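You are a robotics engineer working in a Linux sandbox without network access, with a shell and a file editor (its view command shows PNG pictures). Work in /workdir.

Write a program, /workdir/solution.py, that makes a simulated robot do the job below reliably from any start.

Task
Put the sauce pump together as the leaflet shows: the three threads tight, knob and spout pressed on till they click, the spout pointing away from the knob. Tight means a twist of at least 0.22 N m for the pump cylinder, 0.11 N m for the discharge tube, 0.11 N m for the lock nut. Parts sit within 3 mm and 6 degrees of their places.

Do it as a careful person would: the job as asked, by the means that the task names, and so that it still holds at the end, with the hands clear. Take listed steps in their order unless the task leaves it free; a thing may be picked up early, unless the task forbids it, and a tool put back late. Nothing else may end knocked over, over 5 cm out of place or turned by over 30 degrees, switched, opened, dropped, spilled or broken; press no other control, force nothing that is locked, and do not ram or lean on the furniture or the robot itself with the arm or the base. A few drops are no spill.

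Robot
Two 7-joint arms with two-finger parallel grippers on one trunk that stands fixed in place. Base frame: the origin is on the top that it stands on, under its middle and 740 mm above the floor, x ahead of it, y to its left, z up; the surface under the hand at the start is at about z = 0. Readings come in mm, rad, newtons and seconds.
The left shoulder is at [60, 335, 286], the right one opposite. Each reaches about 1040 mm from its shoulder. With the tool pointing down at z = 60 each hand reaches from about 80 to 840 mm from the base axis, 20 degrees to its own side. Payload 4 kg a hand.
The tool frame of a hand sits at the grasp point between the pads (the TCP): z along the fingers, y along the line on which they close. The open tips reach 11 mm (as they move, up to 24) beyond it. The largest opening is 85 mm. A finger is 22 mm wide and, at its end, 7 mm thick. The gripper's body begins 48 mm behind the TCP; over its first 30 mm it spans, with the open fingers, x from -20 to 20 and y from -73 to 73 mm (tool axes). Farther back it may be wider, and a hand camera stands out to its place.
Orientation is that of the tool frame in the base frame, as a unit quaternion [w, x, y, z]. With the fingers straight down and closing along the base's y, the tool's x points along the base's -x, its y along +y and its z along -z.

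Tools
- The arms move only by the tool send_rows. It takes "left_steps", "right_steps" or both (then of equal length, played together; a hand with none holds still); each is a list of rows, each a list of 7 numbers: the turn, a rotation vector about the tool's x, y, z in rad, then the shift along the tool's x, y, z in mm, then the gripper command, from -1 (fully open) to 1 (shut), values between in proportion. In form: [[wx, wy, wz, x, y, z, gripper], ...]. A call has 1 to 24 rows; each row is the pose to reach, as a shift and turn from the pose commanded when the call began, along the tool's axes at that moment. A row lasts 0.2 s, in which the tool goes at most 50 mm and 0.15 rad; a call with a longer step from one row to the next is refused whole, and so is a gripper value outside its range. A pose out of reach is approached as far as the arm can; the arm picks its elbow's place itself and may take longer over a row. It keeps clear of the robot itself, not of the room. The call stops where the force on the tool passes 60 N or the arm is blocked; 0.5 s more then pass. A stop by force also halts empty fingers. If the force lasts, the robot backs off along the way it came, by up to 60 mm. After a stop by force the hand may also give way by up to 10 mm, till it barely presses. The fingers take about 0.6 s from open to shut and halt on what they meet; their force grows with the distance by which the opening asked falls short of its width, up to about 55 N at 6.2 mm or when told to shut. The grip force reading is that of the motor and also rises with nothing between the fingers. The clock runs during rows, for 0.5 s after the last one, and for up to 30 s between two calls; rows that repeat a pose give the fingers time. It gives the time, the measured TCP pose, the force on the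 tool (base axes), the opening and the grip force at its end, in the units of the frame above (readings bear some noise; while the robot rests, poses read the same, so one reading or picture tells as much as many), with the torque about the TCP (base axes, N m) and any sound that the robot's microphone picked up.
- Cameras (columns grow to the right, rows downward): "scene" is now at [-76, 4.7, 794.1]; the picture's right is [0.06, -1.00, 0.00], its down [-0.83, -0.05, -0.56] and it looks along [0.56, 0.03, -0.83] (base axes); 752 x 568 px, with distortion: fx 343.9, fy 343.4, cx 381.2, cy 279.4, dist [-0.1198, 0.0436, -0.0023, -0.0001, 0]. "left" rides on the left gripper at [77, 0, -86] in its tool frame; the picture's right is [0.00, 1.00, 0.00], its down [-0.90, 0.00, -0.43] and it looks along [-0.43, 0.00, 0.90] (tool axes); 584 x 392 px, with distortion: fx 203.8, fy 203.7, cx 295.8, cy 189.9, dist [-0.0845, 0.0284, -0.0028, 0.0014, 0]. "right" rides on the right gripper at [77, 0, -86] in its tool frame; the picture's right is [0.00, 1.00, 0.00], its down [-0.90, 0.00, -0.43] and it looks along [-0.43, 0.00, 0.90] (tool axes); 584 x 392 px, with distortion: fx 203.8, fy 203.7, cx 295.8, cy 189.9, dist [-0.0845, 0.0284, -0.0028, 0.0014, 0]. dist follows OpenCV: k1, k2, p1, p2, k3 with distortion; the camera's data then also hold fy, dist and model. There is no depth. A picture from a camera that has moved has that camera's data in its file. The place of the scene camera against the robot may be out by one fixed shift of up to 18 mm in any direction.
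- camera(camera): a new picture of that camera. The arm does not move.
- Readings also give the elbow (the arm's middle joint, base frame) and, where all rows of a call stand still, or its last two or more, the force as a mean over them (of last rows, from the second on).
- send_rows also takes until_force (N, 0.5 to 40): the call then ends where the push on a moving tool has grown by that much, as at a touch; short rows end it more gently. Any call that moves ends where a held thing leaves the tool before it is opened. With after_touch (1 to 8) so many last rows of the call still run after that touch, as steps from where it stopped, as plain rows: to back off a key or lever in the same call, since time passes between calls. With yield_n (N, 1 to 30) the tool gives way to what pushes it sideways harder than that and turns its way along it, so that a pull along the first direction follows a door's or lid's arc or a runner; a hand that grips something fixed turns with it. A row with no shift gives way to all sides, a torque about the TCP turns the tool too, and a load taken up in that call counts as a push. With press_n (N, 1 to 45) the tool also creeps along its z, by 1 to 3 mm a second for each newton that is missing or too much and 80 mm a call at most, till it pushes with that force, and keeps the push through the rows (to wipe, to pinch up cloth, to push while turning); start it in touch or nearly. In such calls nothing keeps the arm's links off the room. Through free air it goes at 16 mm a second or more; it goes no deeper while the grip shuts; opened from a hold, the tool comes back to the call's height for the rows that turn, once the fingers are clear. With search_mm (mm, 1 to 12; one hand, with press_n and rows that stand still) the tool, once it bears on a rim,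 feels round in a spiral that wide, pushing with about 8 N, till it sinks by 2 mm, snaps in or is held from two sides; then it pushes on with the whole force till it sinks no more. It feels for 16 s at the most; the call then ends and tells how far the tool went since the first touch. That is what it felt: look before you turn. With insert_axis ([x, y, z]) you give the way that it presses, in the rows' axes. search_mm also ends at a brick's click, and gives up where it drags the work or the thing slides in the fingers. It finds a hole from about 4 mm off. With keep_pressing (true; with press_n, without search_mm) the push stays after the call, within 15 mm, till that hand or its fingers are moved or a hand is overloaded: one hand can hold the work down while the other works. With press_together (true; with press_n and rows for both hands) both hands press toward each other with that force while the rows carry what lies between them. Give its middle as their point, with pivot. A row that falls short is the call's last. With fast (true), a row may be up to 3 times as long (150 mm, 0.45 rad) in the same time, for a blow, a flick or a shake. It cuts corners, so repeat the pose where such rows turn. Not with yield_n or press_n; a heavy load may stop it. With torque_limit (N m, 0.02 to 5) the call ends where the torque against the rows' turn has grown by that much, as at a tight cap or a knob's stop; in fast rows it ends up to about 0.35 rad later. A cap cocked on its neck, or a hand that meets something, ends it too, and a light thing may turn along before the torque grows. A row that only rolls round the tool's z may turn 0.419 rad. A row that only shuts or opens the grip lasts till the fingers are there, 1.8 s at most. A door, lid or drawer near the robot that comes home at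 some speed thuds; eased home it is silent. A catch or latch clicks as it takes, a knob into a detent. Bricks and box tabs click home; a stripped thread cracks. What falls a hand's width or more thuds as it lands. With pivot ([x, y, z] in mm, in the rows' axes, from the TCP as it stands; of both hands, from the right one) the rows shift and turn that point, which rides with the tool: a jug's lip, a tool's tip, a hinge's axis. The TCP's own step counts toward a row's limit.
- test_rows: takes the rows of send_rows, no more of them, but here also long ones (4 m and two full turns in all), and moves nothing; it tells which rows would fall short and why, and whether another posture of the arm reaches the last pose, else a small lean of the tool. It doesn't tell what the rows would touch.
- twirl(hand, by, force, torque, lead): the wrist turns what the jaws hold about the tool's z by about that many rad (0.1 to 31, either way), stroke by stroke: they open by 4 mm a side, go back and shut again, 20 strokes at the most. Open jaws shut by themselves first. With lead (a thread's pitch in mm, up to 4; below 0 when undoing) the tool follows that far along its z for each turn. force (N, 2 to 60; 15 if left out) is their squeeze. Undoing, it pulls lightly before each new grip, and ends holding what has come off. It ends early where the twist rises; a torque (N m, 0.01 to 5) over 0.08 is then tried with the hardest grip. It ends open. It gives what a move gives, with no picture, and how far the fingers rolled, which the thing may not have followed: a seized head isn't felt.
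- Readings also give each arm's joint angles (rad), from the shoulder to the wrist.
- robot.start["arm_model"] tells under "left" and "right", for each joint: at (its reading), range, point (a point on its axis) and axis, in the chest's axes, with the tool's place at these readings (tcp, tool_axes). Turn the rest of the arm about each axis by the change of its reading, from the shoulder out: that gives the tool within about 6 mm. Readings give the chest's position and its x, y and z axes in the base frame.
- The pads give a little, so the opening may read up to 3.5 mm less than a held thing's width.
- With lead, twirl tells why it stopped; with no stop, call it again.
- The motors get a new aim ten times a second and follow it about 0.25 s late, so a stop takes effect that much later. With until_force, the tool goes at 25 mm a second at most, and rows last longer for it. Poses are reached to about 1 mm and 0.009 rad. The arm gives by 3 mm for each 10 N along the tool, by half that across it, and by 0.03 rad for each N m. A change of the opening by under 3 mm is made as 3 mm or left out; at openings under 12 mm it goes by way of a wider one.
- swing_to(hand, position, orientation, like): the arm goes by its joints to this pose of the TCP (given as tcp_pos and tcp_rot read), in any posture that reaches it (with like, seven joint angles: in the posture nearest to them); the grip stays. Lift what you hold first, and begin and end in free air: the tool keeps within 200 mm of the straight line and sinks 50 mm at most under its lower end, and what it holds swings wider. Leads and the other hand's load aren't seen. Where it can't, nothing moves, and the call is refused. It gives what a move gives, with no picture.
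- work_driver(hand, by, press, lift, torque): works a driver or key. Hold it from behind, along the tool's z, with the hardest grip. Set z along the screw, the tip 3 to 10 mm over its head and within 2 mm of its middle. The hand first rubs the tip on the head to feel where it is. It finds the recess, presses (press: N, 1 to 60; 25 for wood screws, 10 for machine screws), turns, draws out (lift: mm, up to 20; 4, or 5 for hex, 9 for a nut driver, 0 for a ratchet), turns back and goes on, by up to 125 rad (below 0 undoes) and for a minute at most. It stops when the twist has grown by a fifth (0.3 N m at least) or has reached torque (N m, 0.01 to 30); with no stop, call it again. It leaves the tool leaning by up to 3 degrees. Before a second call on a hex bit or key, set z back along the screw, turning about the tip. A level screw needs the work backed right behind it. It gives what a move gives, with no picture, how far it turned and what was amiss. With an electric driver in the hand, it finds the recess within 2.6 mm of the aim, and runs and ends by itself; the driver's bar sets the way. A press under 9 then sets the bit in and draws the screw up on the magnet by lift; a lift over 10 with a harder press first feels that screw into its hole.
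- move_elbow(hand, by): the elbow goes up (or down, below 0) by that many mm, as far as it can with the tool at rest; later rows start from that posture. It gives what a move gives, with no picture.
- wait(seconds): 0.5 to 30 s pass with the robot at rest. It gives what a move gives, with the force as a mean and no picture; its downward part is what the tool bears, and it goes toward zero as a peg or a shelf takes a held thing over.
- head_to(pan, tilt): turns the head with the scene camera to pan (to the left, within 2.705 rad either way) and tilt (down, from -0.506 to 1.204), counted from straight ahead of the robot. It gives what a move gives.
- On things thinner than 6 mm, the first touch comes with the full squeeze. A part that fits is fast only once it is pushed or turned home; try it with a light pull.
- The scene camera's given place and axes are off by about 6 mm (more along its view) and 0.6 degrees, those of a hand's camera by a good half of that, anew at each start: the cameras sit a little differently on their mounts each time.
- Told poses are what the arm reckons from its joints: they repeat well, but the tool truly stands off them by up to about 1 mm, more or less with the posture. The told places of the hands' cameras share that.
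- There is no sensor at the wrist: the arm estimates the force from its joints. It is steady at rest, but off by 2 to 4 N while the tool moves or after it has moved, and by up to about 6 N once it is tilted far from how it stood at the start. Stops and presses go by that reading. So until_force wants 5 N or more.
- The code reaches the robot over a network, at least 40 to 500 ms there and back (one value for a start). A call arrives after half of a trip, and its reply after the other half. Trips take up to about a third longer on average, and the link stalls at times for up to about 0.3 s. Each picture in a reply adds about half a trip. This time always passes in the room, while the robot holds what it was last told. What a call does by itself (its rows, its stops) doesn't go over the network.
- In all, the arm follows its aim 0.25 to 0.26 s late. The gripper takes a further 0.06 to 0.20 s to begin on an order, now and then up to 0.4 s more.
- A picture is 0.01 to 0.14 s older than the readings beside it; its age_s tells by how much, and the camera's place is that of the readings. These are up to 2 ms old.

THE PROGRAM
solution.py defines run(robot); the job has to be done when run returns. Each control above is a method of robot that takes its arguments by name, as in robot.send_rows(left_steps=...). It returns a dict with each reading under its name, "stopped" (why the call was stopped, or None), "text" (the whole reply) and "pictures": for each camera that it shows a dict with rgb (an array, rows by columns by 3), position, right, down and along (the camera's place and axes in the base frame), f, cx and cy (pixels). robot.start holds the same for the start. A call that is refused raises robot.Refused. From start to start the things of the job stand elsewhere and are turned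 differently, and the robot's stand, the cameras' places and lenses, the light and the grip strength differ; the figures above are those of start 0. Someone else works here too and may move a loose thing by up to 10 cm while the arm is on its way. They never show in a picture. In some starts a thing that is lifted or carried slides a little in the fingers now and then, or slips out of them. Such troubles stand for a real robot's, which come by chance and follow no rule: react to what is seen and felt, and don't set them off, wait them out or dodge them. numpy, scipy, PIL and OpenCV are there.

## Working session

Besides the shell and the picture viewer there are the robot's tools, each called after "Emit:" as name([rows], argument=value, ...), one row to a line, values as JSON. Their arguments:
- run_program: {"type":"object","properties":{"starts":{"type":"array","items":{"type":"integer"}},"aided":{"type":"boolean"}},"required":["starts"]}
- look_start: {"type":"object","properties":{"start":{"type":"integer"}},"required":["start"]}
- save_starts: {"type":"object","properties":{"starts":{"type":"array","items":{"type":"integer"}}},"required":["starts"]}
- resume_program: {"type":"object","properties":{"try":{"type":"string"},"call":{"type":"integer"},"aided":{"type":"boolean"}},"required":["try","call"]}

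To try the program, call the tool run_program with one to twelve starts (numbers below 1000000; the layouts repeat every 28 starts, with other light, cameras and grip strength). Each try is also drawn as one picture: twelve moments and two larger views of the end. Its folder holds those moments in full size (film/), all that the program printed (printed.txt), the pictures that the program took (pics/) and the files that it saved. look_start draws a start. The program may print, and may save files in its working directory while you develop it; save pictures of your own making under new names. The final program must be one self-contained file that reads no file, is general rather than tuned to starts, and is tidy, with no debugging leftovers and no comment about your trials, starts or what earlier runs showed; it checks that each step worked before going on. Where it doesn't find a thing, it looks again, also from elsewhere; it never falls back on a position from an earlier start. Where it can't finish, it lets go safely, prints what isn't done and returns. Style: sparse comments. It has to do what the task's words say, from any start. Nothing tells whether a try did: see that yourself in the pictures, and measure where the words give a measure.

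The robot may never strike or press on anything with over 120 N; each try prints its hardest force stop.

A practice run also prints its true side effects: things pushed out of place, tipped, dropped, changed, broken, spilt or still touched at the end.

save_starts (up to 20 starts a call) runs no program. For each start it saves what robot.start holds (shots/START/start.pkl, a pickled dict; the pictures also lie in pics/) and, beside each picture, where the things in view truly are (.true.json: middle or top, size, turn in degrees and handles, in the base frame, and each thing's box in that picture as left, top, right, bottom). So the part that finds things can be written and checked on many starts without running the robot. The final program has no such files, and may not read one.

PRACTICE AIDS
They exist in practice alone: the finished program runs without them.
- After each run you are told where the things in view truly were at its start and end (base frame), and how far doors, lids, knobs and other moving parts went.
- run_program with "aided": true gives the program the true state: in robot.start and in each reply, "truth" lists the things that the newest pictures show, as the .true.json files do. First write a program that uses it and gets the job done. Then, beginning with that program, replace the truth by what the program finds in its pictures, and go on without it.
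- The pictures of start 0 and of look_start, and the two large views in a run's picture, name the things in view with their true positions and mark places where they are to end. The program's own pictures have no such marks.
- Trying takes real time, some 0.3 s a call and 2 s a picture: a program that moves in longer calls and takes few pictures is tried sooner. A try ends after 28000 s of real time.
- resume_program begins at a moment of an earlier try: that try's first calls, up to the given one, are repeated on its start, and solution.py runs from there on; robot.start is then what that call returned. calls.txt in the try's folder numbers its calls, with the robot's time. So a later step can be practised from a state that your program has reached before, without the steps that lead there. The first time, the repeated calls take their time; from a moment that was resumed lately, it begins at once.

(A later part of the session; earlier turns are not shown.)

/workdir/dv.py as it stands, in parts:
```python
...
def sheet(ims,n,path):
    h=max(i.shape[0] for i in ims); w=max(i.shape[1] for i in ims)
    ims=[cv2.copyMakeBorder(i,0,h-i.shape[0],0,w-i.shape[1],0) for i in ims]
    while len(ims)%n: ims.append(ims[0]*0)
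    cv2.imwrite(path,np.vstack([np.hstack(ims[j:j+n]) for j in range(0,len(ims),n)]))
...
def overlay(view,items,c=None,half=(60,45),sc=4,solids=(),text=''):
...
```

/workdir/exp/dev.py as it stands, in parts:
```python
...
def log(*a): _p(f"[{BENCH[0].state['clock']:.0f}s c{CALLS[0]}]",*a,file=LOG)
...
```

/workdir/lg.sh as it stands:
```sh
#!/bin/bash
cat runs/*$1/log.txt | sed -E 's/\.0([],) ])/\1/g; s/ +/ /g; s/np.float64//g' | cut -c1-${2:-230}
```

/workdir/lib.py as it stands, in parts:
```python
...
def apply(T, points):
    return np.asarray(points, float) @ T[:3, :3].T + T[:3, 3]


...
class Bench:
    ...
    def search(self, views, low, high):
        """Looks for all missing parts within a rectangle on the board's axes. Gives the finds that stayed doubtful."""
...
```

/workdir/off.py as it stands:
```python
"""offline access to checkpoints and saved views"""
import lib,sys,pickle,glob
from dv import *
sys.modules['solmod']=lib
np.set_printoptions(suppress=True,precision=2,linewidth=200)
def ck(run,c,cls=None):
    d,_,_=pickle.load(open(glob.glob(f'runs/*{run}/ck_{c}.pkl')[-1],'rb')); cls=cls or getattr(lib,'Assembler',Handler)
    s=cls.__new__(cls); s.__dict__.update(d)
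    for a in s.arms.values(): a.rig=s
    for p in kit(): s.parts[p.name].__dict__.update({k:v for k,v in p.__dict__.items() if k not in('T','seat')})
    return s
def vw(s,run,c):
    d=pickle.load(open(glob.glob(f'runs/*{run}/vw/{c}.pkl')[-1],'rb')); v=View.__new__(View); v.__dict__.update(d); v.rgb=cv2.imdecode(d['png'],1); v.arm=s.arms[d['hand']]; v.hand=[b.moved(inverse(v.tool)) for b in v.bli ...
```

View /workdir/v/a.png

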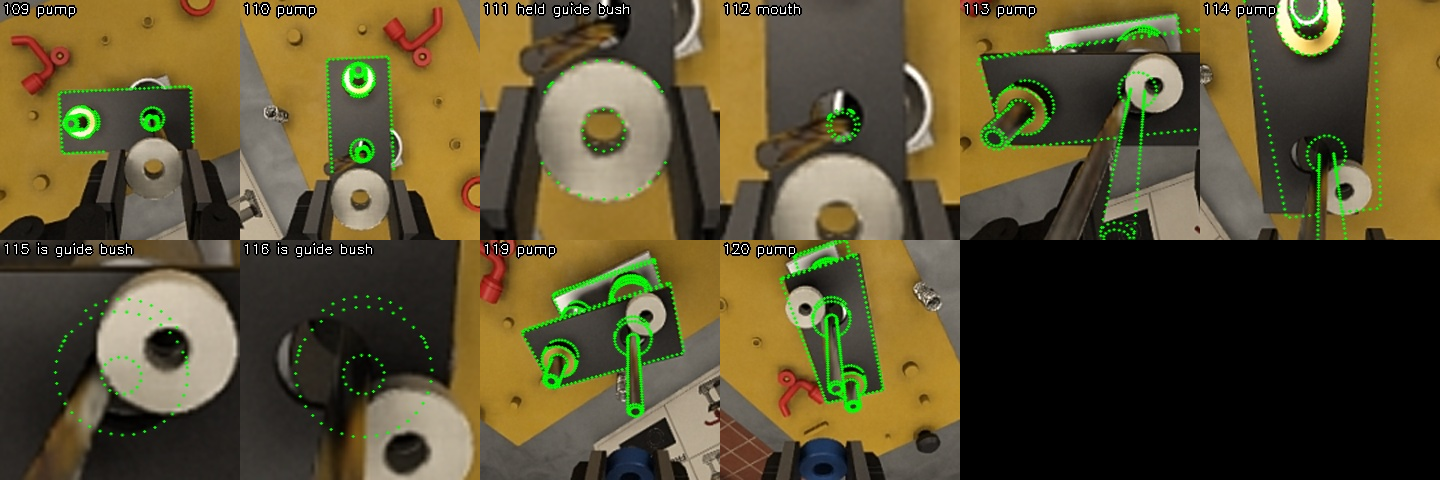

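```bash
cd /workdir && ./lg.sh 049_start16 200 | grep -A14 "probe lock nut"; for f in runs/04[89]_start*; do echo -n "$f: "; grep -h "probe lock nut" $f/log.txt | tail -1 | sed -E 's/.*sunk/sunk/' | tr '\n' ' '; awk '/probe lock nut/{f=1} f&&/stroke/{n++} /checkpoint lock nut/{print n " strokes"; exit}' $f/log.txt | tr '\n' ' '; grep -B1 "checkpoint lock nut" $f/log.txt | grep -oE "\('(plunger|ge plate|ump body)', \[[^]]*\], [-0-9.]+, [0-9.]+" | sed -E 's/\[.*\], //' | tr '\n' ' ';  echo; done
```

```text
[1290s c643] probe lock nut sunk 33.9/32 end [ 39.6 -0.2 127.1] F [ 1. -0. 0.] ERR 0.9 -0.4 tilt 179 z [127, 140] tgtilt 0
[1292s c644] stroke 3 z 146.2 F [-4. -2. 12.] M 0.24 w 26.2 
[1298s c648] fast True
[1311s c656] stroke 10 z 145 F [-1. -0. 0.] M 0.07 w 27.5 STOP
[1323s c675] tighten True need 0.19 9:-34.0/132 21:-37.0/132 29:-39.0/132 24:-39.0/132 18:-39.0/132 18:-37.0/132 19:-39.0/132 41:-40.0/132 60:-40.0/132 [('ge plate', [5, 4.8, 118.7], 113, 0, [116, 122
[1336s c682] pump 1.8s sup 0.40 moved 11.1 [5.3 3.4] -22.4 [98, 99]
[1336s c682] inspect lock nut like 0.92 d [0.1 0.3 0. ] rot [ 0.6 -0. 0. ] [100, 101] True
[1336s c683] [('plunger', [-19.1, 11.8, 134.7], -15, 13, [47, 222]), ('ge plate', [5, 4.8, 118.7], 114, 0, [116, 121]), ('lock nut', [40.3, -9.4, 126.7], -39, 180, [121, 133]), ('ump body', [2.9, -7.2
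[1336s c683] === checkpoint lock nut
[1336s c683] plan guide bush 1.7s right to [-132. 42. 16.] t0 w 28 pitch 60 tool tilt 32 -> 60 from [-318.8 -84.2 13.8] t 91.5
[1363s c690] examine guide bush 1.3s False [-312.9 -84.1 13.9] t 91.5 like 0.51 th [102, 103]
[1363s c690] plan guide bush 3.4s right to [-134.7 44.7 20.7] t30.5 w 28 pitch 75 tool tilt 28 -> 44 from [-312.9 -84.1 13.9] t 91.5
[1385s c697] examine guide bush 0.6s True [-313.3 -85.4 14.1] t 91.5 like 0.88 th [104, 105]
[1396s c703] taken guide bush width 26.9/28 now 26.9 grip 17.8
[1406s c706] > swing_to {'hand': 'right'} 
runs/048_start12: sunk 31.4/32.0 end [ 37.5   0.2 129.6] F [-1. -1.  2.] ERR 0.0 0.0 tilt 0 z [130.0, 142.0] tgtilt 0 19 strokes ('plunger', 122.0, 0 ('ge plate', 132.0, 0 ('ump body', 132.0, 0 
runs/048_start13: sunk 31.0/32.0 end [ 37.4   1.1 130. ] F [-4. -0.  5.] ERR 0.0 0.0 tilt 0 z [130.0, 142.0] tgtilt 0 19 strokes ('plunger', 180.0, 0 ('ge plate', 132.0, 0 ('ump body', 133.0, 0 
runs/048_start14: sunk 30.9/32.0 end [ 39.8  -0.9 130.1] F [0. 2. 6.] ERR 0.0 0.0 tilt 0 z [130.0, 142.0] tgtilt 0 19 strokes ('plunger', -142.0, 0 ('ge plate', 129.0, 0 ('ump body', 131.0, 0 
runs/048_start15: sunk 31.1/32.0 end [ 40.    0.4 129.9] F [-5.  2.  8.] ERR 0.0 0.0 tilt 1 z [130.0, 143.0] tgtilt 1 20 strokes ('plunger', 90.0, 0 ('ge plate', 122.0, 0 ('ump body', 123.0, 0 
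runs/048_start16: 
runs/048_start17: sunk 29.0/32.0 end [ 39.   -0.5 132. ] F [-1. -0.  3.] ERR 0.0 0.0 tilt 0 z [130.0, 142.0] tgtilt 0 19 strokes ('plunger', -106.0, 0 ('ge plate', 132.0, 0 ('ump body', 134.0, 0 
runs/048_start18: sunk 31.1/32.0 end [ 38.    0.8 129.9] F [-3. -1.  4.] ERR 0.0 0.0 tilt 0 z [130.0, 142.0] tgtilt 0 20 strokes ('plunger', -107.0, 0 ('ge plate', 133.0, 0 ('ump body', 133.0, 0 
runs/048_start19: sunk 30.7/32.0 end [ 38.6   1.1 130.3] F [ 0. -3.  6.] ERR 0.7 -0.7 tilt 0 z [130.0, 142.0] tgtilt 0 20 strokes ('plunger', -74.0, 0 ('ge plate', 131.0, 0 ('ump body', 131.0, 0 
runs/048_start20: 
runs/048_start21: sunk 30.9/32.0 end [ 37.8   0.9 130.1] F [-1. -3.  0.] ERR 0.0 0.0 tilt 0 z [130.0, 142.0] tgtilt 0 20 strokes ('plunger', 104.0, 0 ('ge plate', 135.0, 0 ('ump body', 133.0, 0 
runs/048_start22: sunk 31.2/32.0 end [ 39.3  -0.1 129.8] F [-3. -1.  6.] ERR -0.7 -0.7 tilt 0 z [130.0, 142.0] tgtilt 0 19 strokes ('plunger', 141.0, 0 ('ge plate', 132.0, 0 ('ump body', 133.0, 0 
runs/048_start23: sunk 29.6/32.0 end [ 38.8   1.1 131.4] F [-1. -1.  2.] ERR 0.0 0.0 tilt 0 z [130.0, 142.0] tgtilt 0 20 strokes ('plunger', -131.0, 0 ('ge plate', 130.0, 0 ('ump body', 133.0, 0 
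runs/049_start13: sunk 30.9/32.0 end [ 38.5   0.3 130.1] F [-1. -2.  5.] ERR 0.0 -1.0 tilt 0 z [130.0, 142.0] tgtilt 0 19 strokes ('plunger', 178.0, 0 ('ge plate', 132.0, 0 ('ump body', 133.0, 0 
runs/049_start14: sunk 31.0/32.0 end [ 39.3   0.1 130. ] F [3. 1. 5.] ERR 0.0 0.0 tilt 0 z [130.0, 142.0] tgtilt 0 18 strokes ('plunger', -162.0, 0 ('ge plate', 128.0, 0 ('ump body', 132.0, 0 
runs/049_start15: sunk 30.9/32.0 end [ 39.   -0.1 130.1] F [0. 0. 3.] ERR 0.0 0.0 tilt 0 z [130.0, 142.0] tgtilt 0 20 strokes ('plunger', 72.0, 0 ('ge plate', 126.0, 0 ('ump body', 127.0, 0 
runs/049_start16: sunk 33.9/32.0 end [ 39.6  -0.2 127.1] F [ 1. -0.  0.] ERR 0.9 -0.4 tilt 179 z [127.0, 140.0] tgtilt 0 2 strokes ('plunger', -15.0, 13 ('ge plate', 114.0, 0 ('ump body', 132.0, 0 
runs/049_start17: sunk 31.0/32.0 end [ 39.1  -1.5 130. ] F [-1.  1.  7.] ERR 0.0 0.0 tilt 0 z [130.0, 142.0] tgtilt 0 18 strokes ('plunger', -89.0, 0 ('ge plate', 127.0, 0 ('ump body', 129.0, 0 
runs/049_start18: sunk 30.8/32.0 end [ 39.8   0.4 130.2] F [-2. -2.  5.] ERR 0.0 0.0 tilt 0 z [130.0, 142.0] tgtilt 0 20 strokes ('plunger', -108.0, 0 ('ge plate', 131.0, 0 ('ump body', 133.0, 0 
runs/049_start20: sunk 30.9/32.0 end [ 37.4  -0.  130.1] F [ 2. -3.  7.] ERR 0.0 0.0 tilt 0 z [130.0, 142.0] tgtilt 0 19 strokes ('plunger', -156.0, 0 ('ge plate', 132.0, 0 ('ump body', 132.0, 0 
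runs/049_start24: 
runs/049_start25: sunk 31.0/32.0 end [ 39.9  -0.1 130. ] F [-4.  1.  5.] ERR 0.0 0.0 tilt 0 z [130.0, 142.0] tgtilt 0 18 strokes ('plunger', -123.0, 0 ('ge plate', 130.0, 0 ('ump body', 132.0, 0 
runs/049_start26: 
runs/049_start27: sunk 31.0/32.0 end [ 39.2   0.  130. ] F [-3. -2.  4.] ERR 0.0 0.0 tilt 0 z [130.0, 142.0] tgtilt 0 20 strokes ('plunger', -55.0, 0 ('ge plate', 129.0, 0 ('ump body', 129.0, 0 
runs/049_start8: sunk 31.1/32.0 end [ 38.   -0.1 129.9] F [-0. -0.  6.] ERR 0.0 0.0 tilt 0 z [130.0, 142.0] tgtilt 0 20 strokes ('plunger', 84.0, 0 ('ge plate', 129.0, 0 ('ump body', 130.0, 0 
```

```bash
cd /workdir && for s in 16 20 25 14; do ./lg.sh 049_start$s 150 | grep -E "examine lock nut|held lock nut|inspect lock" | sed -E "s/^/$s /" | cut -c1-130; done; cat th.py; cat dv.py | head -40
```

```text
16 [1164s c589] examine lock nut 1.0s False [179.9 107.8 14.8] t 80.1 like 0.67 th [83, 84]
16 [1179s c594] examine lock nut 0.5s False [174.7 110. 13.4] t 91.3 like 1.07 th [85, 86]
16 [1194s c599] examine lock nut 0.5s True [174.9 110.2 14.3] t 92.9 like 1.18 th [87, 88]
16 [1209s c606] held lock nut 0.60 d [ 0.26 0.08 -0.08] [-0. -0.8 0. ] end [ 5.32 0.09 22.95] th 89
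16 [1246s c619] examine lock nut 0.5s False [-132.7 47.3 18. ] t 0 like 1.05 th [90, 91]
16 [1255s c624] examine lock nut 0.5s True [-132.7 47.4 18. ] t 0 like 1.06 th [92, 93]
16 [1276s c634] held lock nut 0.67 d [-0.1 0.09 0.01] [-0. -1.4 0. ] end [-0.18 0.11 26.09] th 96
16 [1336s c682] inspect lock nut like 0.92 d [0.1 0.3 0. ] rot [ 0.6 -0. 0. ] [100, 101] True
20 [1046s c585] examine lock nut 0.5s True [155.3 110.6 14. ] t 88.7 like 0.86 th [81, 82]
20 [1062s c594] held lock nut 0.53 d [-0.29 -0.05 0.09] [0. 0. 0.] end [ 5.85 -0.07 20.57] th 83
20 [1075s c603] examine lock nut 0.6s False [-148.7 23.8 18. ] t 0 like 0.99 th [84, 85]
20 [1084s c608] examine lock nut 0.5s True [-148.8 23.9 18. ] t 0 like 1.08 th [86, 87]
20 [1104s c619] held lock nut 0.67 d [-0.11 -0.01 0.03] [-0. -1.5 -0. ] end [ 0.43 -0.03 27. ] th 90
20 [1404s c827] inspect lock nut like 0.95 d [-0.2 0.1 -0.3] rot [-0.2 0.1 -0. ] [94, 95] True
25 [839s c506] examine lock nut 7.0s False [ 209.1 -269.5 15.5] t 114.5 like 0.72 th [81, 82]
25 [855s c511] examine lock nut 2.0s False [ 206.3 -233.1 6. ] t 0 like 0.70 th [83, 84]
25 [866s c516] examine lock nut 0.9s True [ 207.2 -232.8 6. ] t 0 like 0.67 th [85, 86]
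25 [880s c525] held lock nut 0.53 d [0.36 0.43 0.05] [-0. -2.1 0. ] end [ 0.37 0.46 26.28] th 89
25 [1190s c776] inspect lock nut like 0.80 d [1.2 1.1 3.4] rot [-0.2 0. -0. ] [93, 94] True
14 [903s c550] examine lock nut 0.4s True [-128.7 102.9 12.5] t 39.2 like 0.98 th [78, 79]
14 [917s c558] held lock nut 0.46 d [-0.29 0.06 0.16] [ 0.1 0.5 -0.1] end [ 9.6 -0.02 24.77] th 80
14 [930s c567] examine lock nut 0.5s True [-134.6 54.7 18. ] t 0 like 1.10 th [81, 82]
14 [948s c577] held lock nut 0.60 d [-0.35 -0.16 0.02] [-0. -1.5 -0. ] end [-0.66 -0.2 26.14] th 85
14 [1305s c876] inspect lock nut like 0.90 d [-0.3 -0. -0.2] rot [-0.4 0.4 -0. ] [89, 90] True
import sys,glob,cv2
from dv import sheet
ims=[]
for a in sys.argv[1:]:
    d,*r=a.split(':'); F=sorted(glob.glob(glob.glob(f'runs/*{d}')[-1]+'/th/*.jpg'))
    if r:
        K=[]
        for x in r[0].split(','):
            lo,_,hi=x.partition('-'); K+=list(range(int(lo),int(hi or lo)+1))
        F=[F[k] for k in K if k<len(F)]
    ims+=[cv2.imread(f) for f in F]
sheet(ims,min(6,len(ims)),'v/a.png')
from lib import *
import pickle
def proj(p,P):
    d=np.asarray(P,float)-p['position']; x=d@p['right']; y=d@p['down']; z=np.maximum(d@p['along'],1e-3)
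    x=x/z;y=y/z;k1,k2,p1,p2,k3=p['dist'];r=x*x+y*y;s=1+r*(k1+k2*r)
    return np.stack([p['f']*(x*s+2*p1*x*y+p2*(r+2*x*x))+p['cx'],p['fy']*(y*s+p1*(r+2*y*y)+2*p2*x*y)+p['cy']],-1)
def rect(p,o,a,b,ar,br,sc,grid=20):
    A,B=np.meshgrid(np.arange(ar[0],ar[1],1/sc),np.arange(br[0],br[1],1/sc))
    uv=proj(p,o+A[...,None]*a+B[...,None]*b).astype(np.float32)
    im=cv2.remap(p['rgb'][...,::-1].copy(),uv[...,0],uv[...,1],cv2.INTER_CUBIC)
    if grid:
        ov=im.copy()
        for t in range(-1000,1000,grid):
            if ar[0]<t<ar[1]:
                x=int((t-ar[0])*sc); cv2.line(ov,(x,0),(x,9999),(0,255,0),1); cv2.putText(im,str(t),(x-8,12),0,.35,(0,255,255)); cv2.putText(ov,str(t),(x-8,12),0,.35,(0,255,255))
            if br[0]<t<br[1]:
                y=int((t-br[0])*sc); cv2.line(ov,(0,y),(9999,y),(0,255,0),1); cv2.putText(im,str(t),(0,y+4),0,.35,(0,255,255)); cv2.putText(ov,str(t),(0,y+4),0,.35,(0,255,255))
        im=cv2.addWeighted(im,.75,ov,.25,0)
    return im
def sheet(ims,n,path):
    h=max(i.shape[0] for i in ims); w=max(i.shape[1] for i in ims)
    ims=[cv2.copyMakeBorder(i,0,h-i.shape[0],0,w-i.shape[1],0) for i in ims]
    while len(ims)%n: ims.append(ims[0]*0)
    cv2.imwrite(path,np.vstack([np.hstack(ims[j:j+n]) for j in range(0,len(ims),n)]))
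class FakeArm:
    def __init__(s,name,mount): s.name=name; s.mount=mount; s.correction=np.eye(4); s.width=85
def load(path):
    D=pickle.load(open(path,'rb')); A={h:FakeArm(h,D['mount'][h]) for h in HANDS}; V=[]
    for s in D['shots']:
        A[s['hand']].width=s['width']; v=View(s['p'],A[s['hand']]); v.tag=s.get('tag','survey'); V.append(v)
    return D,A,V
def overlay(view,items,c=None,half=(60,45),sc=4,solids=(),text=''):
    if c is None: x0,y0=0,0; im=view.rgb[...,::-1]
    else:
        x,y=np.clip(np.int32(view.project(np.array(c,float))),0,[583,391]); x0,y0=x-half[0],y-half[1]
        im=cv2.copyMakeBorder(view.rgb[...,::-1],300,300,300,300,0)[y0+300:y0+300+2*half[1],x0+300:x0+300+2*half[0]]
    im=cv2.resize(im,None,fx=sc,fy=sc,interpolation=cv2.INTER_CUBIC)
    for k,(shape,T) in enumerate(items):
        p,_,_=shape.edges(apply(inverse(T),view.eye)); p=apply(T,p)
        if not len(p): continue
```

```bash
cd /workdir && cat > t_n.py <<'EOF'
from off import *
import re
ims=[]
for run in ['049_start16','049_start20','049_start13','049_start15']:
    L=open(glob.glob(f'runs/{run}/log.txt')[0]).read().splitlines()
    cs=sorted(int(f.split('/')[-1][:-4]) for f in glob.glob(f'runs/{run}/vw/*.pkl'))
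    c0=[int(re.search(r'c(\d+)\]',l)[1]) for l in L if 'checkpoint bridge' in l][0]; s=ck(run,c0)
    l=[l for l in L if 'examine lock nut' in l][-1]; c=int(re.search(r'c(\d+)\]',l)[1]); p=np.array(re.search(r'(True|False) \[([^]]*)\]',l)[2].split(),float)
    P=apply(s.board,p)
    for k in [x for x in cs if x<=c][-2:]:
        ims.append(overlay(vw(s,run,k),[],P,(30,30),6))
    l=[l for l in L if 'held lock nut' in l][-1]; c=int(re.search(r'c(\d+)\]',l)[1]); v=vw(s,run,[x for x in cs if x<=c][-1])
    ims.append(overlay(v,[],apply(v.tool,(0,0,20)),(36,36),5))
sheet(ims,3,'v/a.png')
EOF
python3 t_n.py
```

```text
(no output)
```

View /workdir/v/a.png

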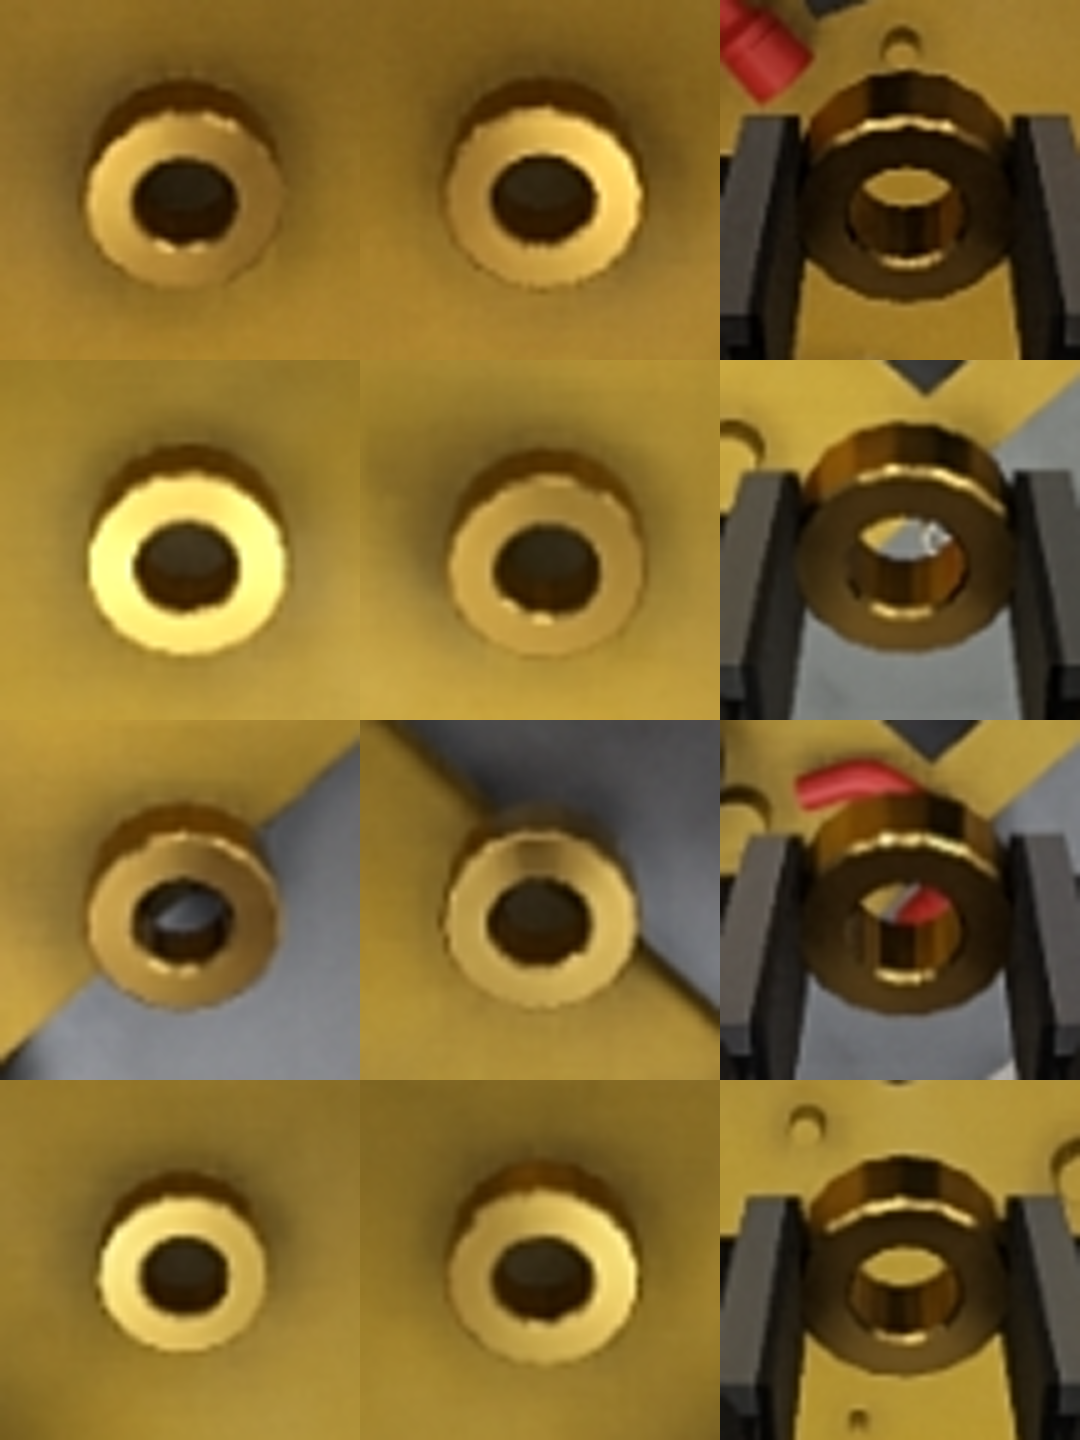

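```bash
cd /workdir && echo 17; ./lg.sh 049_start17 230 | awk '/checkpoint knob/{f=1} f{print}'; echo 24; ./lg.sh 049_start24 230 | awk '/checkpoint discharge/{f=1} f{print}' | head -8;  echo 26; ./lg.sh 049_start26 200 | awk '/checkpoint cylinder/{f=1} f{print}' | head -50
```

```text
17
[1960s c1196] === checkpoint knob
[1960s c1196] plan spout 18.8s right to [-168.6 -21. 30.8] t102 w 11.8 pitch 104 tool tilt 14 -> 2 from [221.7 101.8 16.8] t 104.0
[1990s c1201] examine spout 0.1s True [221. 101.8 16.2] t 105.6 like 1.09 th [161, 162]
[1998s c1206] taken spout width 12.2/11.8 now 12.2 grip 23.5
[2007s c1209] held spout 0.67 d [ 0.44 -0.45 -0.08] [-0. -0.4 0.8] end [18.63 40.93 8.52] th 163
[2012s c1213] plan spout 0.4s left final w 21.6 pitch 40 tool tilt 62 -> 40 from [-132. -18. 21.7] t 102.0
[2038s c1220] examine spout 0.1s True [-133.5 -18.4 22.3] t 101.3 like 1.05 th [164]
[2046s c1226] taken spout width 22.0/21.6 now 22 grip 38.2
[2046s c1227] > send_rows {} stopped in row 6 (left hand): the held thing left the tool; 
[2049s c1227] ! insert the spout slipped from the fingers
[2049s c1227] PRINT spout: the spout slipped from the fingers
[2083s c1241] search 1.7s 3 views; missing []
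[2083s c1241] plan spout 19.2s right to [-168.6 -21. 30.8] t102 w 21.6 pitch 90 tool tilt 8 -> 12 from [-221.9 -63.5 21.3] t 98.0
[2134s c1250] examine spout 0.1s True [-221.4 -63.6 21.3] t 102 like 1.06 th [165, 166]
[2143s c1256] taken spout width 21.7/21.6 now 21.7 grip 37.9
[2145s c1258] held spout 0.67 d [ 0.21 -0.17 -0.96] [ 1.8 -0.1 0.1] end [-9.9 -0.2 14.44] th 167
[2150s c1262] plan spout 0.4s left final w 21.6 pitch 40 tool tilt 62 -> 40 from [-132. -18. 21.7] t 102.0
[2178s c1270] examine spout 0.1s True [-131.2 -17.6 21.9] t 101 like 1.05 th [168]
[2187s c1276] taken spout width 22.0/21.6 now 22 grip 37.8
[2196s c1281] pump 3.0s sup 0.44 moved 0.4 [-4.4 -6.7] -6.1 [169, 170]
[2196s c1281] held spout 0.19 d [ 0.07 -0.39 -0.07] [-0.1 -0.2 -0.1] end [ 5.41 -0.44 27.9 ] th 171
[2196s c1281] mouth off (tool) [-0.29 0.59 0.25] [172]
[2208s c1289] probe spout sunk 0.3/6 end [ 38.9 -0.1 160.7] F [-2. -2. 4.] ERR 10.5 0.6 tilt 25 z [159, 215] tgtilt 0
[2216s c1298] probe spout sunk 6.9/6 end [ 38.1 -1.4 154.1] F [-2. -2. 4.] ERR 12 -0.7 tilt 25 z [152, 208] tgtilt 0
[2225s c1307] push 178.4:7 178.4:11 178.3:14 178.3:18 178.3:22 178.2:25 178.1:29 lowest 164.4 w 22 no click [('ump knob', [-28.2, -3.9, 224.2], 45, 0, [209, 240]), ('mp spout', [60.2, -25.9, 180.2], 126, 25, [152, 208]), ('ump bod
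[2235s c1313] pump 2.1s sup 0.42 moved 0.3 [-4.2 -6.5] -5.8 [173, 174]
[2235s c1313] inspect spout like 0.35 d [-0.2 -1.6 -0.3] rot [ 0. -0.4 2.7] [175, 176] False
[2253s c1321] search 2.8s 3 views; missing ['spout']
[2319s c1350] search 8.3s 10 views; missing ['spout']
[2385s c1376] search 8.0s 9 views; missing ['spout']
[2385s c1376] PRINT spout: the spout is not to be found
[2385s c1376] PRINT the spout is hard to see on the pump, but lies nowhere else
[2385s c1377] [('plunger', [-28.2, -3.9, 134.2], -84, 0, [50, 218]), ('ge plate', [-4.2, -6.7, 119.2], 131, 0, [116, 121]), ('mp spout', [59.5, -22.4, 172.2], 106, 0, [147, 197]), ('ump body', [-3.5, -6, 25.2], 130, 0, [12, 38])]
[2385s c1377] === checkpoint spout
[2385s c1377] PRINT DONE
24
[868s c462] === checkpoint discharge tube
[868s c462] ! next_move no hand can take the plunger
[868s c462] PRINT plunger: no hand can take the plunger
[889s c466] Traceback (most recent call last):
 File "solution.py", line 2335, in run
 if P[name].seat is None: s.carry_out(name,*step)
 ~~~~~~~~~~~^^^^^^^^^^^^
 File "solution.py", line 2197, in g
26
[501s c297] === checkpoint cylinder
[501s c297] plan discharge tube 0.7s right to [-132. 54. 16.] t0 w 15 pitch 75 tool tilt 18 -> 75 from [198. 118. 12.9] t 92.7
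[514s c302] examine discharge tube 0.2s True [196.8 118.4 12.8] t 92 like 0.94 th [45, 46]
[524s c308] taken discharge tube width 16.0/15 now 16 grip 24.3
[529s c310] held discharge tube 0.41 d [-0.36 0.25 1.34] [-0. 2.5 0. ] end [58.64 0.02 33.85] th 47
[535s c314] plan discharge tube 0.3s right final w 23.4 pitch 0 tool tilt 0 -> 0 from [-132. 54. 79.5] t 0.0
[547s c320] GONE [array([-145., -28., 37.])] ['spring']
[547s c320] search 2.6s 2 views; missing []
[547s c320] examine discharge tube 3.9s False [-66.2 -2.2 25.6] t 91.4 like 0.73 th [48, 49]
[547s c320] plan discharge tube 0.8s right to [-144. 54. 16.] t0 w 11.4 pitch 90 tool tilt 1 -> 90 from [-66.2 -2.2 25.6] t 91.4
[560s c325] examine discharge tube 0.4s True [-69.2 -2.4 25.4] t 91.7 like 0.87 th [50, 51]
[569s c331] taken discharge tube width 12.3/11.4 now 12.3 grip 25.1
[573s c332] PRINT discharge tube: the right arm found no way to [ 560. -237. 156.]
[600s c333] PRINT discharge tube: the right arm found no way to [ 599. -189. 74.]
[630s c334] PRINT discharge tube: the right arm found no way to [ 599. -189. 74.]
[661s c335] PRINT discharge tube: the right arm found no way to [ 599. -189. 74.]
[689s c336] PRINT discharge tube: the right arm found no way to [ 599. -189. 74.]
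[717s c337] PRINT discharge tube: the right arm found no way to [ 599. -189. 74.]
[748s c338] PRINT discharge tube: the right arm found no way to [ 599. -189. 74.]
[778s c339] PRINT discharge tube: the right arm found no way to [ 599. -189. 74.]
[778s c339] ! carry_out the discharge tube could not be mounted
[778s c339] Traceback (most recent call last):
 File "solution.py", line 2335, in run
 if P[name].seat is None: s.carry_out(name,*step)
 ~~~~~~~~~~~^^^^^^^^^^^^
 File "solution.py", line 2197, in g
 try: r=f(s,*a,**k)
 ~^^^^^^^^^^
 File "solution.py", line 2127, in carry_out
 raise Trouble(f"the {name} could not be mounted")
<run_path>.Trouble: the discharge tube could not be mounted

[778s c339] PRINT y: r=f(s,*a,**k)
 ~^^^^^^^^^^
 File "solution.py", line 2127, in carry_out
 raise Trouble(f"the {name} could not be mounted")
<run_path>.Trouble: the discharge tube could not be mounted

[836s c343] PRINT the right arm found no way to [ 420. -520. 380.]
```

```bash
cd /workdir && cat src/b_kin.py
```

```text
class Kinematics:
    """Forward and inverse kinematics of one arm, for many poses at once."""

    def __init__(self, model, chest):
        self.at = np.array(model["at"])
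        self.low, self.high = np.array(model["range"]).T
        self.low[3] = 0.2  # a straight elbow is kept out of all plans
        self.points = apply(chest, model["point"])
        self.axes = unit(np.array(model["axis"]) @ chest[:3, :3].T)
        tool = np.array(model["tool_axes"]).T
        self.tool = chest @ pose(model["tcp"], axes_from(tool[:, 2], tool[:, 0]))
        self.skew = np.array([np.cross(np.eye(3), a) for a in self.axes])

    def forward(self, q):
        """Tool poses, joint points and joint axes."""
        n = len(q)
        R, t = np.tile(np.eye(3), (n, 1, 1)), np.zeros((n, 3))
        points, axes = np.empty((n, 7, 3)), np.empty((n, 7, 3))
        for j in range(7):
            points[:, j], axes[:, j] = R @ self.points[j] + t, R @ self.axes[j]
            a, K = (q[:, j] - self.at[j])[:, None, None], self.skew[j]
            R = R @ (np.eye(3) + np.sin(a) * K + (1 - np.cos(a)) * (K @ K))
            t = points[:, j] - R @ self.points[j]
        T = np.tile(np.eye(4), (n, 1, 1))
        T[:, :3, :3], T[:, :3, 3] = R @ self.tool[:3, :3], R @ self.tool[:3, 3] + t
        return T, points, axes

    def margin(self, q):
        return np.minimum(q - self.low, self.high - q).min(axis=-1)

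    def solve(self, goals, seeds, rounds=25, settle=0.0):
        """Joint angles near the seeds; with settle the elbow also drifts up and joints off their ends."""
        q = np.array(np.broadcast_to(seeds, (len(goals), 7)))
        for k in range(rounds + 1):
            T, points, axes = self.forward(q)
            miss = np.hstack([(goals[:, :3, 3] - T[:, :3, 3]) / 300,
                              rotvec(goals[:, :3, :3] @ T[:, :3, :3].transpose(0, 2, 1))])
            if k == rounds:
                break
            J = np.concatenate([np.cross(axes, T[:, None, :3, 3] - points) / 300, axes], 2).transpose(0, 2, 1)
            pinv = J.transpose(0, 2, 1) @ np.linalg.inv(J @ J.transpose(0, 2, 1) + 1e-3 * np.eye(6))
            step = (pinv @ miss[..., None])[..., 0]
            if settle and k < rounds - 4:
                wish = np.clip(self.low + 0.6 - q, 0, 1) - np.clip(q - self.high + 0.6, 0, 1)
                wish[:, :3] += np.cross(axes[:, :3], points[:, None, 3] - points[:, :3])[..., 2] / 600
                wish[:, 2] -= 0.1 * q[:, 2]
                step += settle * (wish - (pinv @ (J @ wish[..., None]))[..., 0])
            step /= np.maximum(1, np.abs(step).max(axis=1, keepdims=True) / 0.5)
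            q = np.clip(q + step, self.low, self.high)
        return q, np.linalg.norm(miss, axis=1) < 0.005

    def seeds(self, goals, flip=False):
        """Elbow-up postures with the wrist turned for each goal."""
        wrist = goals[:, :3, 3] - goals[:, :3, 2] * norm(self.tool[:3, 3] - self.points[5])
        upper, fore = norm(self.points[3] - self.points[1]), norm(self.points[5] - self.points[3])
        way = wrist - self.points[1]
        far = np.clip(np.linalg.norm(way, axis=1), 200, upper + fore - 3)
        q = np.zeros((len(goals), 7))
        q[:, 0] = np.arctan2(way[:, 1], way[:, 0]) * np.sign(self.axes[0, 2])
        q[:, 1] = np.arccos(np.clip(unit(way)[:, 2], -1, 1)) - np.arccos((upper**2 + far**2 - fore**2) / (2 * upper * far))
        q[:, 3] = np.pi - np.arccos((upper**2 + fore**2 - far**2) / (2 * upper * fore))
        z = goals[:, :3, 2]

        def turn(a, b, about):
            return np.arctan2((np.cross(a, b) * about).sum(1), (a * b).sum(1))

        T, _, axes = self.forward(q)
        q[:, 4] = turn(axes[:, 5], unit(np.cross(T[:, :3, 2], z)) * (-1 if flip else 1), axes[:, 4])
        T, _, axes = self.forward(q)
        q[:, 5] = turn(T[:, :3, 2], z, axes[:, 5])
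        T, _, axes = self.forward(q)
        q[:, 6] = turn(T[:, :3, 0], goals[:, :3, 0], axes[:, 6])
        return np.clip(q, self.low, self.high)

    def postures(self, goals):
        """For each of the two wrist branches: joint angles, and whether they reach the goals."""
        return [self.solve(goals, self.seeds(goals, flip), 22, 0.5) for flip in (False, True)]
```

```bash
cd /workdir && for f in runs/04[6-9]_start*; do grep -B2 -h "left the tool" $f/log.txt | grep -v "^--" | sed -E 's/ +/ /g' | awk -v f=${f#runs/} '{a[NR%3]=$0} /left the tool/{print f, substr(a[(NR-1)%3],1,48), "|", substr($0,1,50)}' ; done; echo; grep -h "^\[.*held " runs/04[89]*/log.txt | sed -E 's/.*held ([a-z ]+) ([0-9.]+) d.*/\1 \2/' | awk '{v=$NF; $NF=""; a[$0]=a[$0]" "v} END{for(k in a){n=split(a[k],x," "); asort(x); s=""; for(i=1;i<=5&&i<=n;i++) s=s" "x[i]; print k, n, "low:", s, "med", x[int(n/2)+1]}}'; python3 th.py 049_start26:45-51 049_start17:168,171,175,176
```

```text
046_start11 [385s c183] taken discharge tube width 23.7/23.4 | [385s c184] > send_rows {} stopped in row 15 (left
046_start2 [650s c352] press rows 12 z 125.2 yaw 164 F [ 1. | [658s c360] > send_rows {'torque_limit': 0.35, 'pr
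048_start12 [440s c265] taken discharge tube width 23.6/23.4 | [440s c266] > send_rows {} heard: thud | stopped i
048_start12 [512s c310] taken discharge tube width 23.6/23.4 | [512s c311] > send_rows {} stopped in row 4 (right
048_start18 [143s c54] taken white ball width 16.4/16.0 now  | [143s c55] > send_rows {} stopped in row 3 (left h
048_start18 [228s c106] taken blue ball width 12.9/13.0 now  | [228s c107] > send_rows {} heard: thud | stopped i
048_start18 [395s c191] taken cylinder width 39.5/40.6 now 3 | [395s c192] > send_rows {} stopped in row 4 (left 
048_start23 [1913s c1016] taken spout width 12.0/11.8 now 12 | [1913s c1017] > send_rows {} heard: thud, thud | s
048_start23 [1978s c1038] taken spout width 12.0/11.8 now 12 | [1978s c1039] > send_rows {} stopped in row 5 (rig
049_start17 [985s c586] taken lock nut width 26.9/27.2 now 2 | [985s c587] > send_rows {} heard: thud | stopped i
049_start17 [1532s c957] taken first collar width 22.4/22.6  | [1532s c958] > send_rows {} heard: thud | stopped 
049_start17 [1600s c986] taken first collar width 22.8/22.6  | [1606s c988] > send_rows {} stopped in row 11 (rig
049_start17 [2046s c1226] taken spout width 22.0/21.6 now 22 | [2046s c1227] > send_rows {} stopped in row 6 (lef
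049_start18 [1807s c1005] examine washer 0.1s True [ 60.3 -1 | [1815s c1011] > send_rows {} stopped in row 3 (rig
049_start25 [157s c58] examine white ball 0.2s True [-73.6 - | [163s c63] > send_rows {} stopped in row 1 (left h
049_start25 [163s c63] > send_rows {} stopped in row 1 (left | [165s c64] > send_rows {} stopped in row 1 (left h
049_start8 [270s c97] taken blue ball width 12.9/13.0 now 1 | [270s c98] > send_rows {} stopped in row 5 (right 

plunger  28 low:  0.41 0.42 0.49 0.50 0.57 med 0.62
cylinder  55 low:  0.31 0.39 0.40 0.44 0.44 med 0.59
[1815s c1011] > send_rows {} stopped in row 3 (right hand): the held thing left the  1 low:  tool; med tool;
[1978s c1039] > send_rows {} stopped in row 5 (right hand): the held thing left the  1 low:  tool; med tool;
bridge plate  22 low:  0.56 0.58 0.58 0.60 0.63 med 0.67
second collar  20 low:  0.49 0.52 0.53 0.56 0.56 med 0.60
discharge tube  47 low:  0.33 0.41 0.41 0.42 0.43 med 0.48
blue ball  27 low:  0.37 0.40 0.43 0.43 0.50 med 0.62
washer  19 low:  0.38 0.48 0.48 0.49 0.50 med 0.55
spring  28 low:  0.17 0.18 0.19 0.19 0.20 med 0.24
[1606s c988] > send_rows {} stopped in row 11 (right hand): the held thing left the  1 low:  tool; med tool;
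[440s c266] > send_rows {} heard: thud | stopped in row 9 (right hand): the held thing left the  1 low:  tool; med tool;
[1532s c958] > send_rows {} heard: thud | stopped in row 11 (right hand): the held thing left the  1 low:  tool; med tool;
[985s c587] > send_rows {} heard: thud | stopped in row 5 (right hand): the held thing left the  1 low:  tool; med tool;
[1913s c1017] > send_rows {} heard: thud, thud | stopped in row 12 (right hand): the held thing left the  1 low:  tool; med tool;
[143s c55] > send_rows {} stopped in row 3 (left hand): the held thing left the  1 low:  tool; med tool;
first collar  20 low:  0.39 0.40 0.46 0.52 0.53 med 0.58
[512s c311] > send_rows {} stopped in row 4 (right hand): the held thing left the  1 low:  tool; med tool;
[163s c63] > send_rows {} stopped in row 1 (left hand): the held thing left the  1 low:  tool; med tool;
[228s c107] > send_rows {} heard: thud | stopped in row 13 (right hand): the held thing left the  1 low:  tool; med tool;
[395s c192] > send_rows {} stopped in row 4 (left hand): the held thing left the  1 low:  tool; med tool;
[2046s c1227] > send_rows {} stopped in row 6 (left hand): the held thing left the  1 low:  tool; med tool;
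knob  24 low:  0.32 0.45 0.51 0.53 0.55 med 0.61
guide bush  34 low:  0.47 0.49 0.51 0.52 0.52 med 0.58
seal  24 low:  0.09 0.12 0.12 0.44 0.47 med 0.54
[270s c98] > send_rows {} stopped in row 5 (right hand): the held thing left the  1 low:  tool; med tool;
lock nut  25 low:  0.46 0.46 0.47 0.51 0.53 med 0.60
[165s c64] > send_rows {} stopped in row 1 (left hand): the held thing left the  1 low:  tool; med tool;
spout  27 low:  0.19 0.27 0.28 0.37 0.43 med 0.61
white ball  24 low:  0.48 0.48 0.56 0.57 0.58 med 0.60
```

View /workdir/v/a.png

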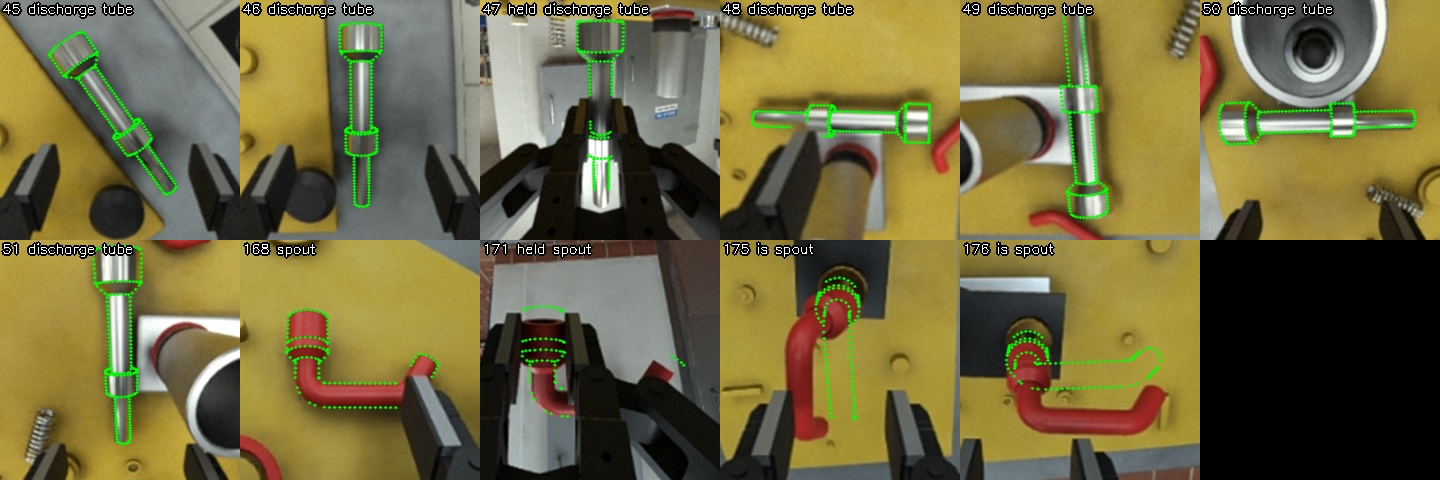

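```bash
cd /workdir && sed -n '308,322p' runs/049_start26/calls.txt | cut -c1-250; ls runs/049_start26/film runs/049_start26/vw | tr '\n' ' ' | cut -c1-900; echo; cat t_m.py; cat src/c_collide.py | sed -n 60,111p
```

```text
308 523.5 s send_rows
309 529.0 s send_rows
310 529.2 s camera
311 530.6 s send_rows
312 532.1 s send_rows
313 533.2 s send_rows
314 534.7 s send_rows
315 536.4 s send_rows
316 538.7 s move_elbow
317 543.4 s send_rows
318 543.6 s camera
319 546.9 s send_rows
320 547.1 s camera
321 552.9 s send_rows
322 556.2 s send_rows
runs/049_start26/film: 00_0s.png 01_21s.png 02_50s.png 03_109s.png 04_145s.png 05_181s.png 06_228s.png 07_283s.png 08_358s.png 09_493s.png 10_661s.png 11_836s.png  runs/049_start26/vw: 107.pkl 109.pkl 11.pkl 113.pkl 115.pkl 123.pkl 125.pkl 13.pkl 138.pkl 140.pkl 144.pkl 146.pkl 149.pkl 151.pkl 159.pkl 166.pkl 168.pkl 17.pkl 174.pkl 176.pkl 19.pkl 25.pkl 27.pkl 29.pkl 294.pkl 296.pkl 300.pkl 302.pkl 31.pkl 310.pkl 318.pkl 320.pkl 323.pkl 325.pkl 33.pkl 35.pkl 39.pkl 41.pkl 46.pkl 49.pkl 53.pkl 55.pkl 63.pkl 65.pkl 77.pkl 79.pkl 83.pkl 85.pkl 93.pkl 95.pkl 

import os,sys
import mock; from lib import *; from builtins import print
def tv(old,a,goal,solids,onward=(),insist=True):
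    q0=a.q
    try:
        old(a,goal,solids,onward,insist)
        if '-q' in sys.argv: print(a.name,'->',goal[:3,3],'z',goal[:3,2],'q',a.q)
    except Trouble as e:
        if not insist: raise
        print('FAIL',mock.CUR,a.name,'at',a.T[:3,3],q0,a.q,'goal',goal[:3,3],goal[:3,2],goal[:3,0])
        for q,ok in a.kin.postures(np.array([goal,*onward])): print('  ',ok,q[0],a.kin.margin(q).round(2),clearance(a.links(q),solids))
        body=a.body(); print('ends',clearance(carried(body,np.array([a.T,goal])),solids),'onward',clearance(carried(body,np.array([goal,*onward])),solids))
        for way in list(a.routes(goal,lambda w:True))[:7]:
            path=np.array(steps_along(way,12.,.07)); q,ok=a.track(steps_along(way+list(onward),30.,.12))
            print('   ',len(way),'clr %.1f'%clearance(carried(body,path),solids).min(),ok[-1],ok.mean().round(2),'margin %.2f'%a.kin.margin(q).min(),np.minimum(q-a.kin.low,a.kin.high-q).min(0).argmin(),'links %.0f'%clearance(a.links(q),solids).min(),'jump %.2f'%np.abs(np.diff(q,axis=0)).max(initial=0))
        os._exit(0)
mock.wrap(Arm,'travel',tv)
print(mock.go(int(sys.argv[1]),only=sys.argv[2]))

    def moved(self, T, margin=0.0):
        return Solid(T @ self.T, self.half, self.margin + margin)

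    def hides(self, points, eye, grow):
        """Which of the points it hides from the eye."""
        p, e = (points - self.T[:3, 3]) @ self.T[:3, :3], (eye - self.T[:3, 3]) @ self.T[:3, :3]
        d, half = e - p + 1e-9, self.half + grow
        flat = slice(0, 3) if len(half) == 3 else slice(2, 3)
        h = half if len(half) == 3 else half[1:]
        a, b = (-h - p[:, flat]) / d[:, flat], (h - p[:, flat]) / d[:, flat]
        enter, leave = np.minimum(a, b).max(axis=1), np.maximum(a, b).min(axis=1)
        if len(half) == 2:
            dd = (d[:, :2] ** 2).sum(1)
            nearest = -(p[:, :2] * d[:, :2]).sum(1) / dd
            inside = nearest**2 - ((p[:, :2] ** 2).sum(1) - half[0] ** 2) / dd
            span = np.where(inside > 0, np.sqrt(np.abs(inside)), -1.0)
            enter, leave = np.maximum(enter, nearest - span), np.minimum(leave, nearest + span)
        return (leave > np.maximum(enter, 0)) & (enter < 1)


def bar(a, b, half_x, half_y):
    a, b = np.array(a, float), np.array(b, float)
    return Solid(pose((a + b) / 2, axes_from(b - a)), (half_x, half_y, norm(b - a) / 2))


def hand_solids(opening):
    """The parts of the hand that stand in a camera's way, in the tool frame."""
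    tip, y = finger_reach(opening), opening / 2
    solids = [bar((0, 0, PALM), (0, 0, -100), 15, 38), Solid(pose((0, 0, -200)), (39, 100))]
    for s in (-1, 1):
        solids += [bar((0, s * (y + 3.5), tip), (0, s * (y + 3.5), tip - 38), 11, 3.5),
                   bar((0, s * (y + 9), tip - 9), (0, s * (y + 9), tip - 45), 9, 4),
                   bar((0, s * (y + 9), tip - 38), (0, s * 13, -84), 20, 8),
                   bar((0, s * (y + 4), tip - 43), (0, s * (y + 32), tip - 48), 15, 8),
                   bar((0, s * (y + 23), tip - 43), (0, s * (56 + 0.08 * opening), -85), 15, 10)]
    return solids


def clearance(spheres, solids, enough=40.0):
    """Least distance of each set of spheres from the solids, told up to `enough`."""
    least = np.full(len(spheres), enough)
    low = (spheres[..., :3] - spheres[..., 3:]).min(axis=1)
    high = (spheres[..., :3] + spheres[..., 3:]).max(axis=1)
    for solid in solids:
        extent = np.abs(solid.T[:3, :3]) @ solid.half[[0, -2, -1]] + solid.margin + enough
        a, b = solid.T[:3, 3] - extent, solid.T[:3, 3] + extent
        near = np.flatnonzero((low < b).all(axis=1) & (high > a).all(axis=1) & (least > -5))
        if len(near):
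            s = spheres[near]
            least[near] = np.minimum(least[near], (solid.distance(s[..., :3]) - s[..., 3]).min(axis=1))
    return least
```

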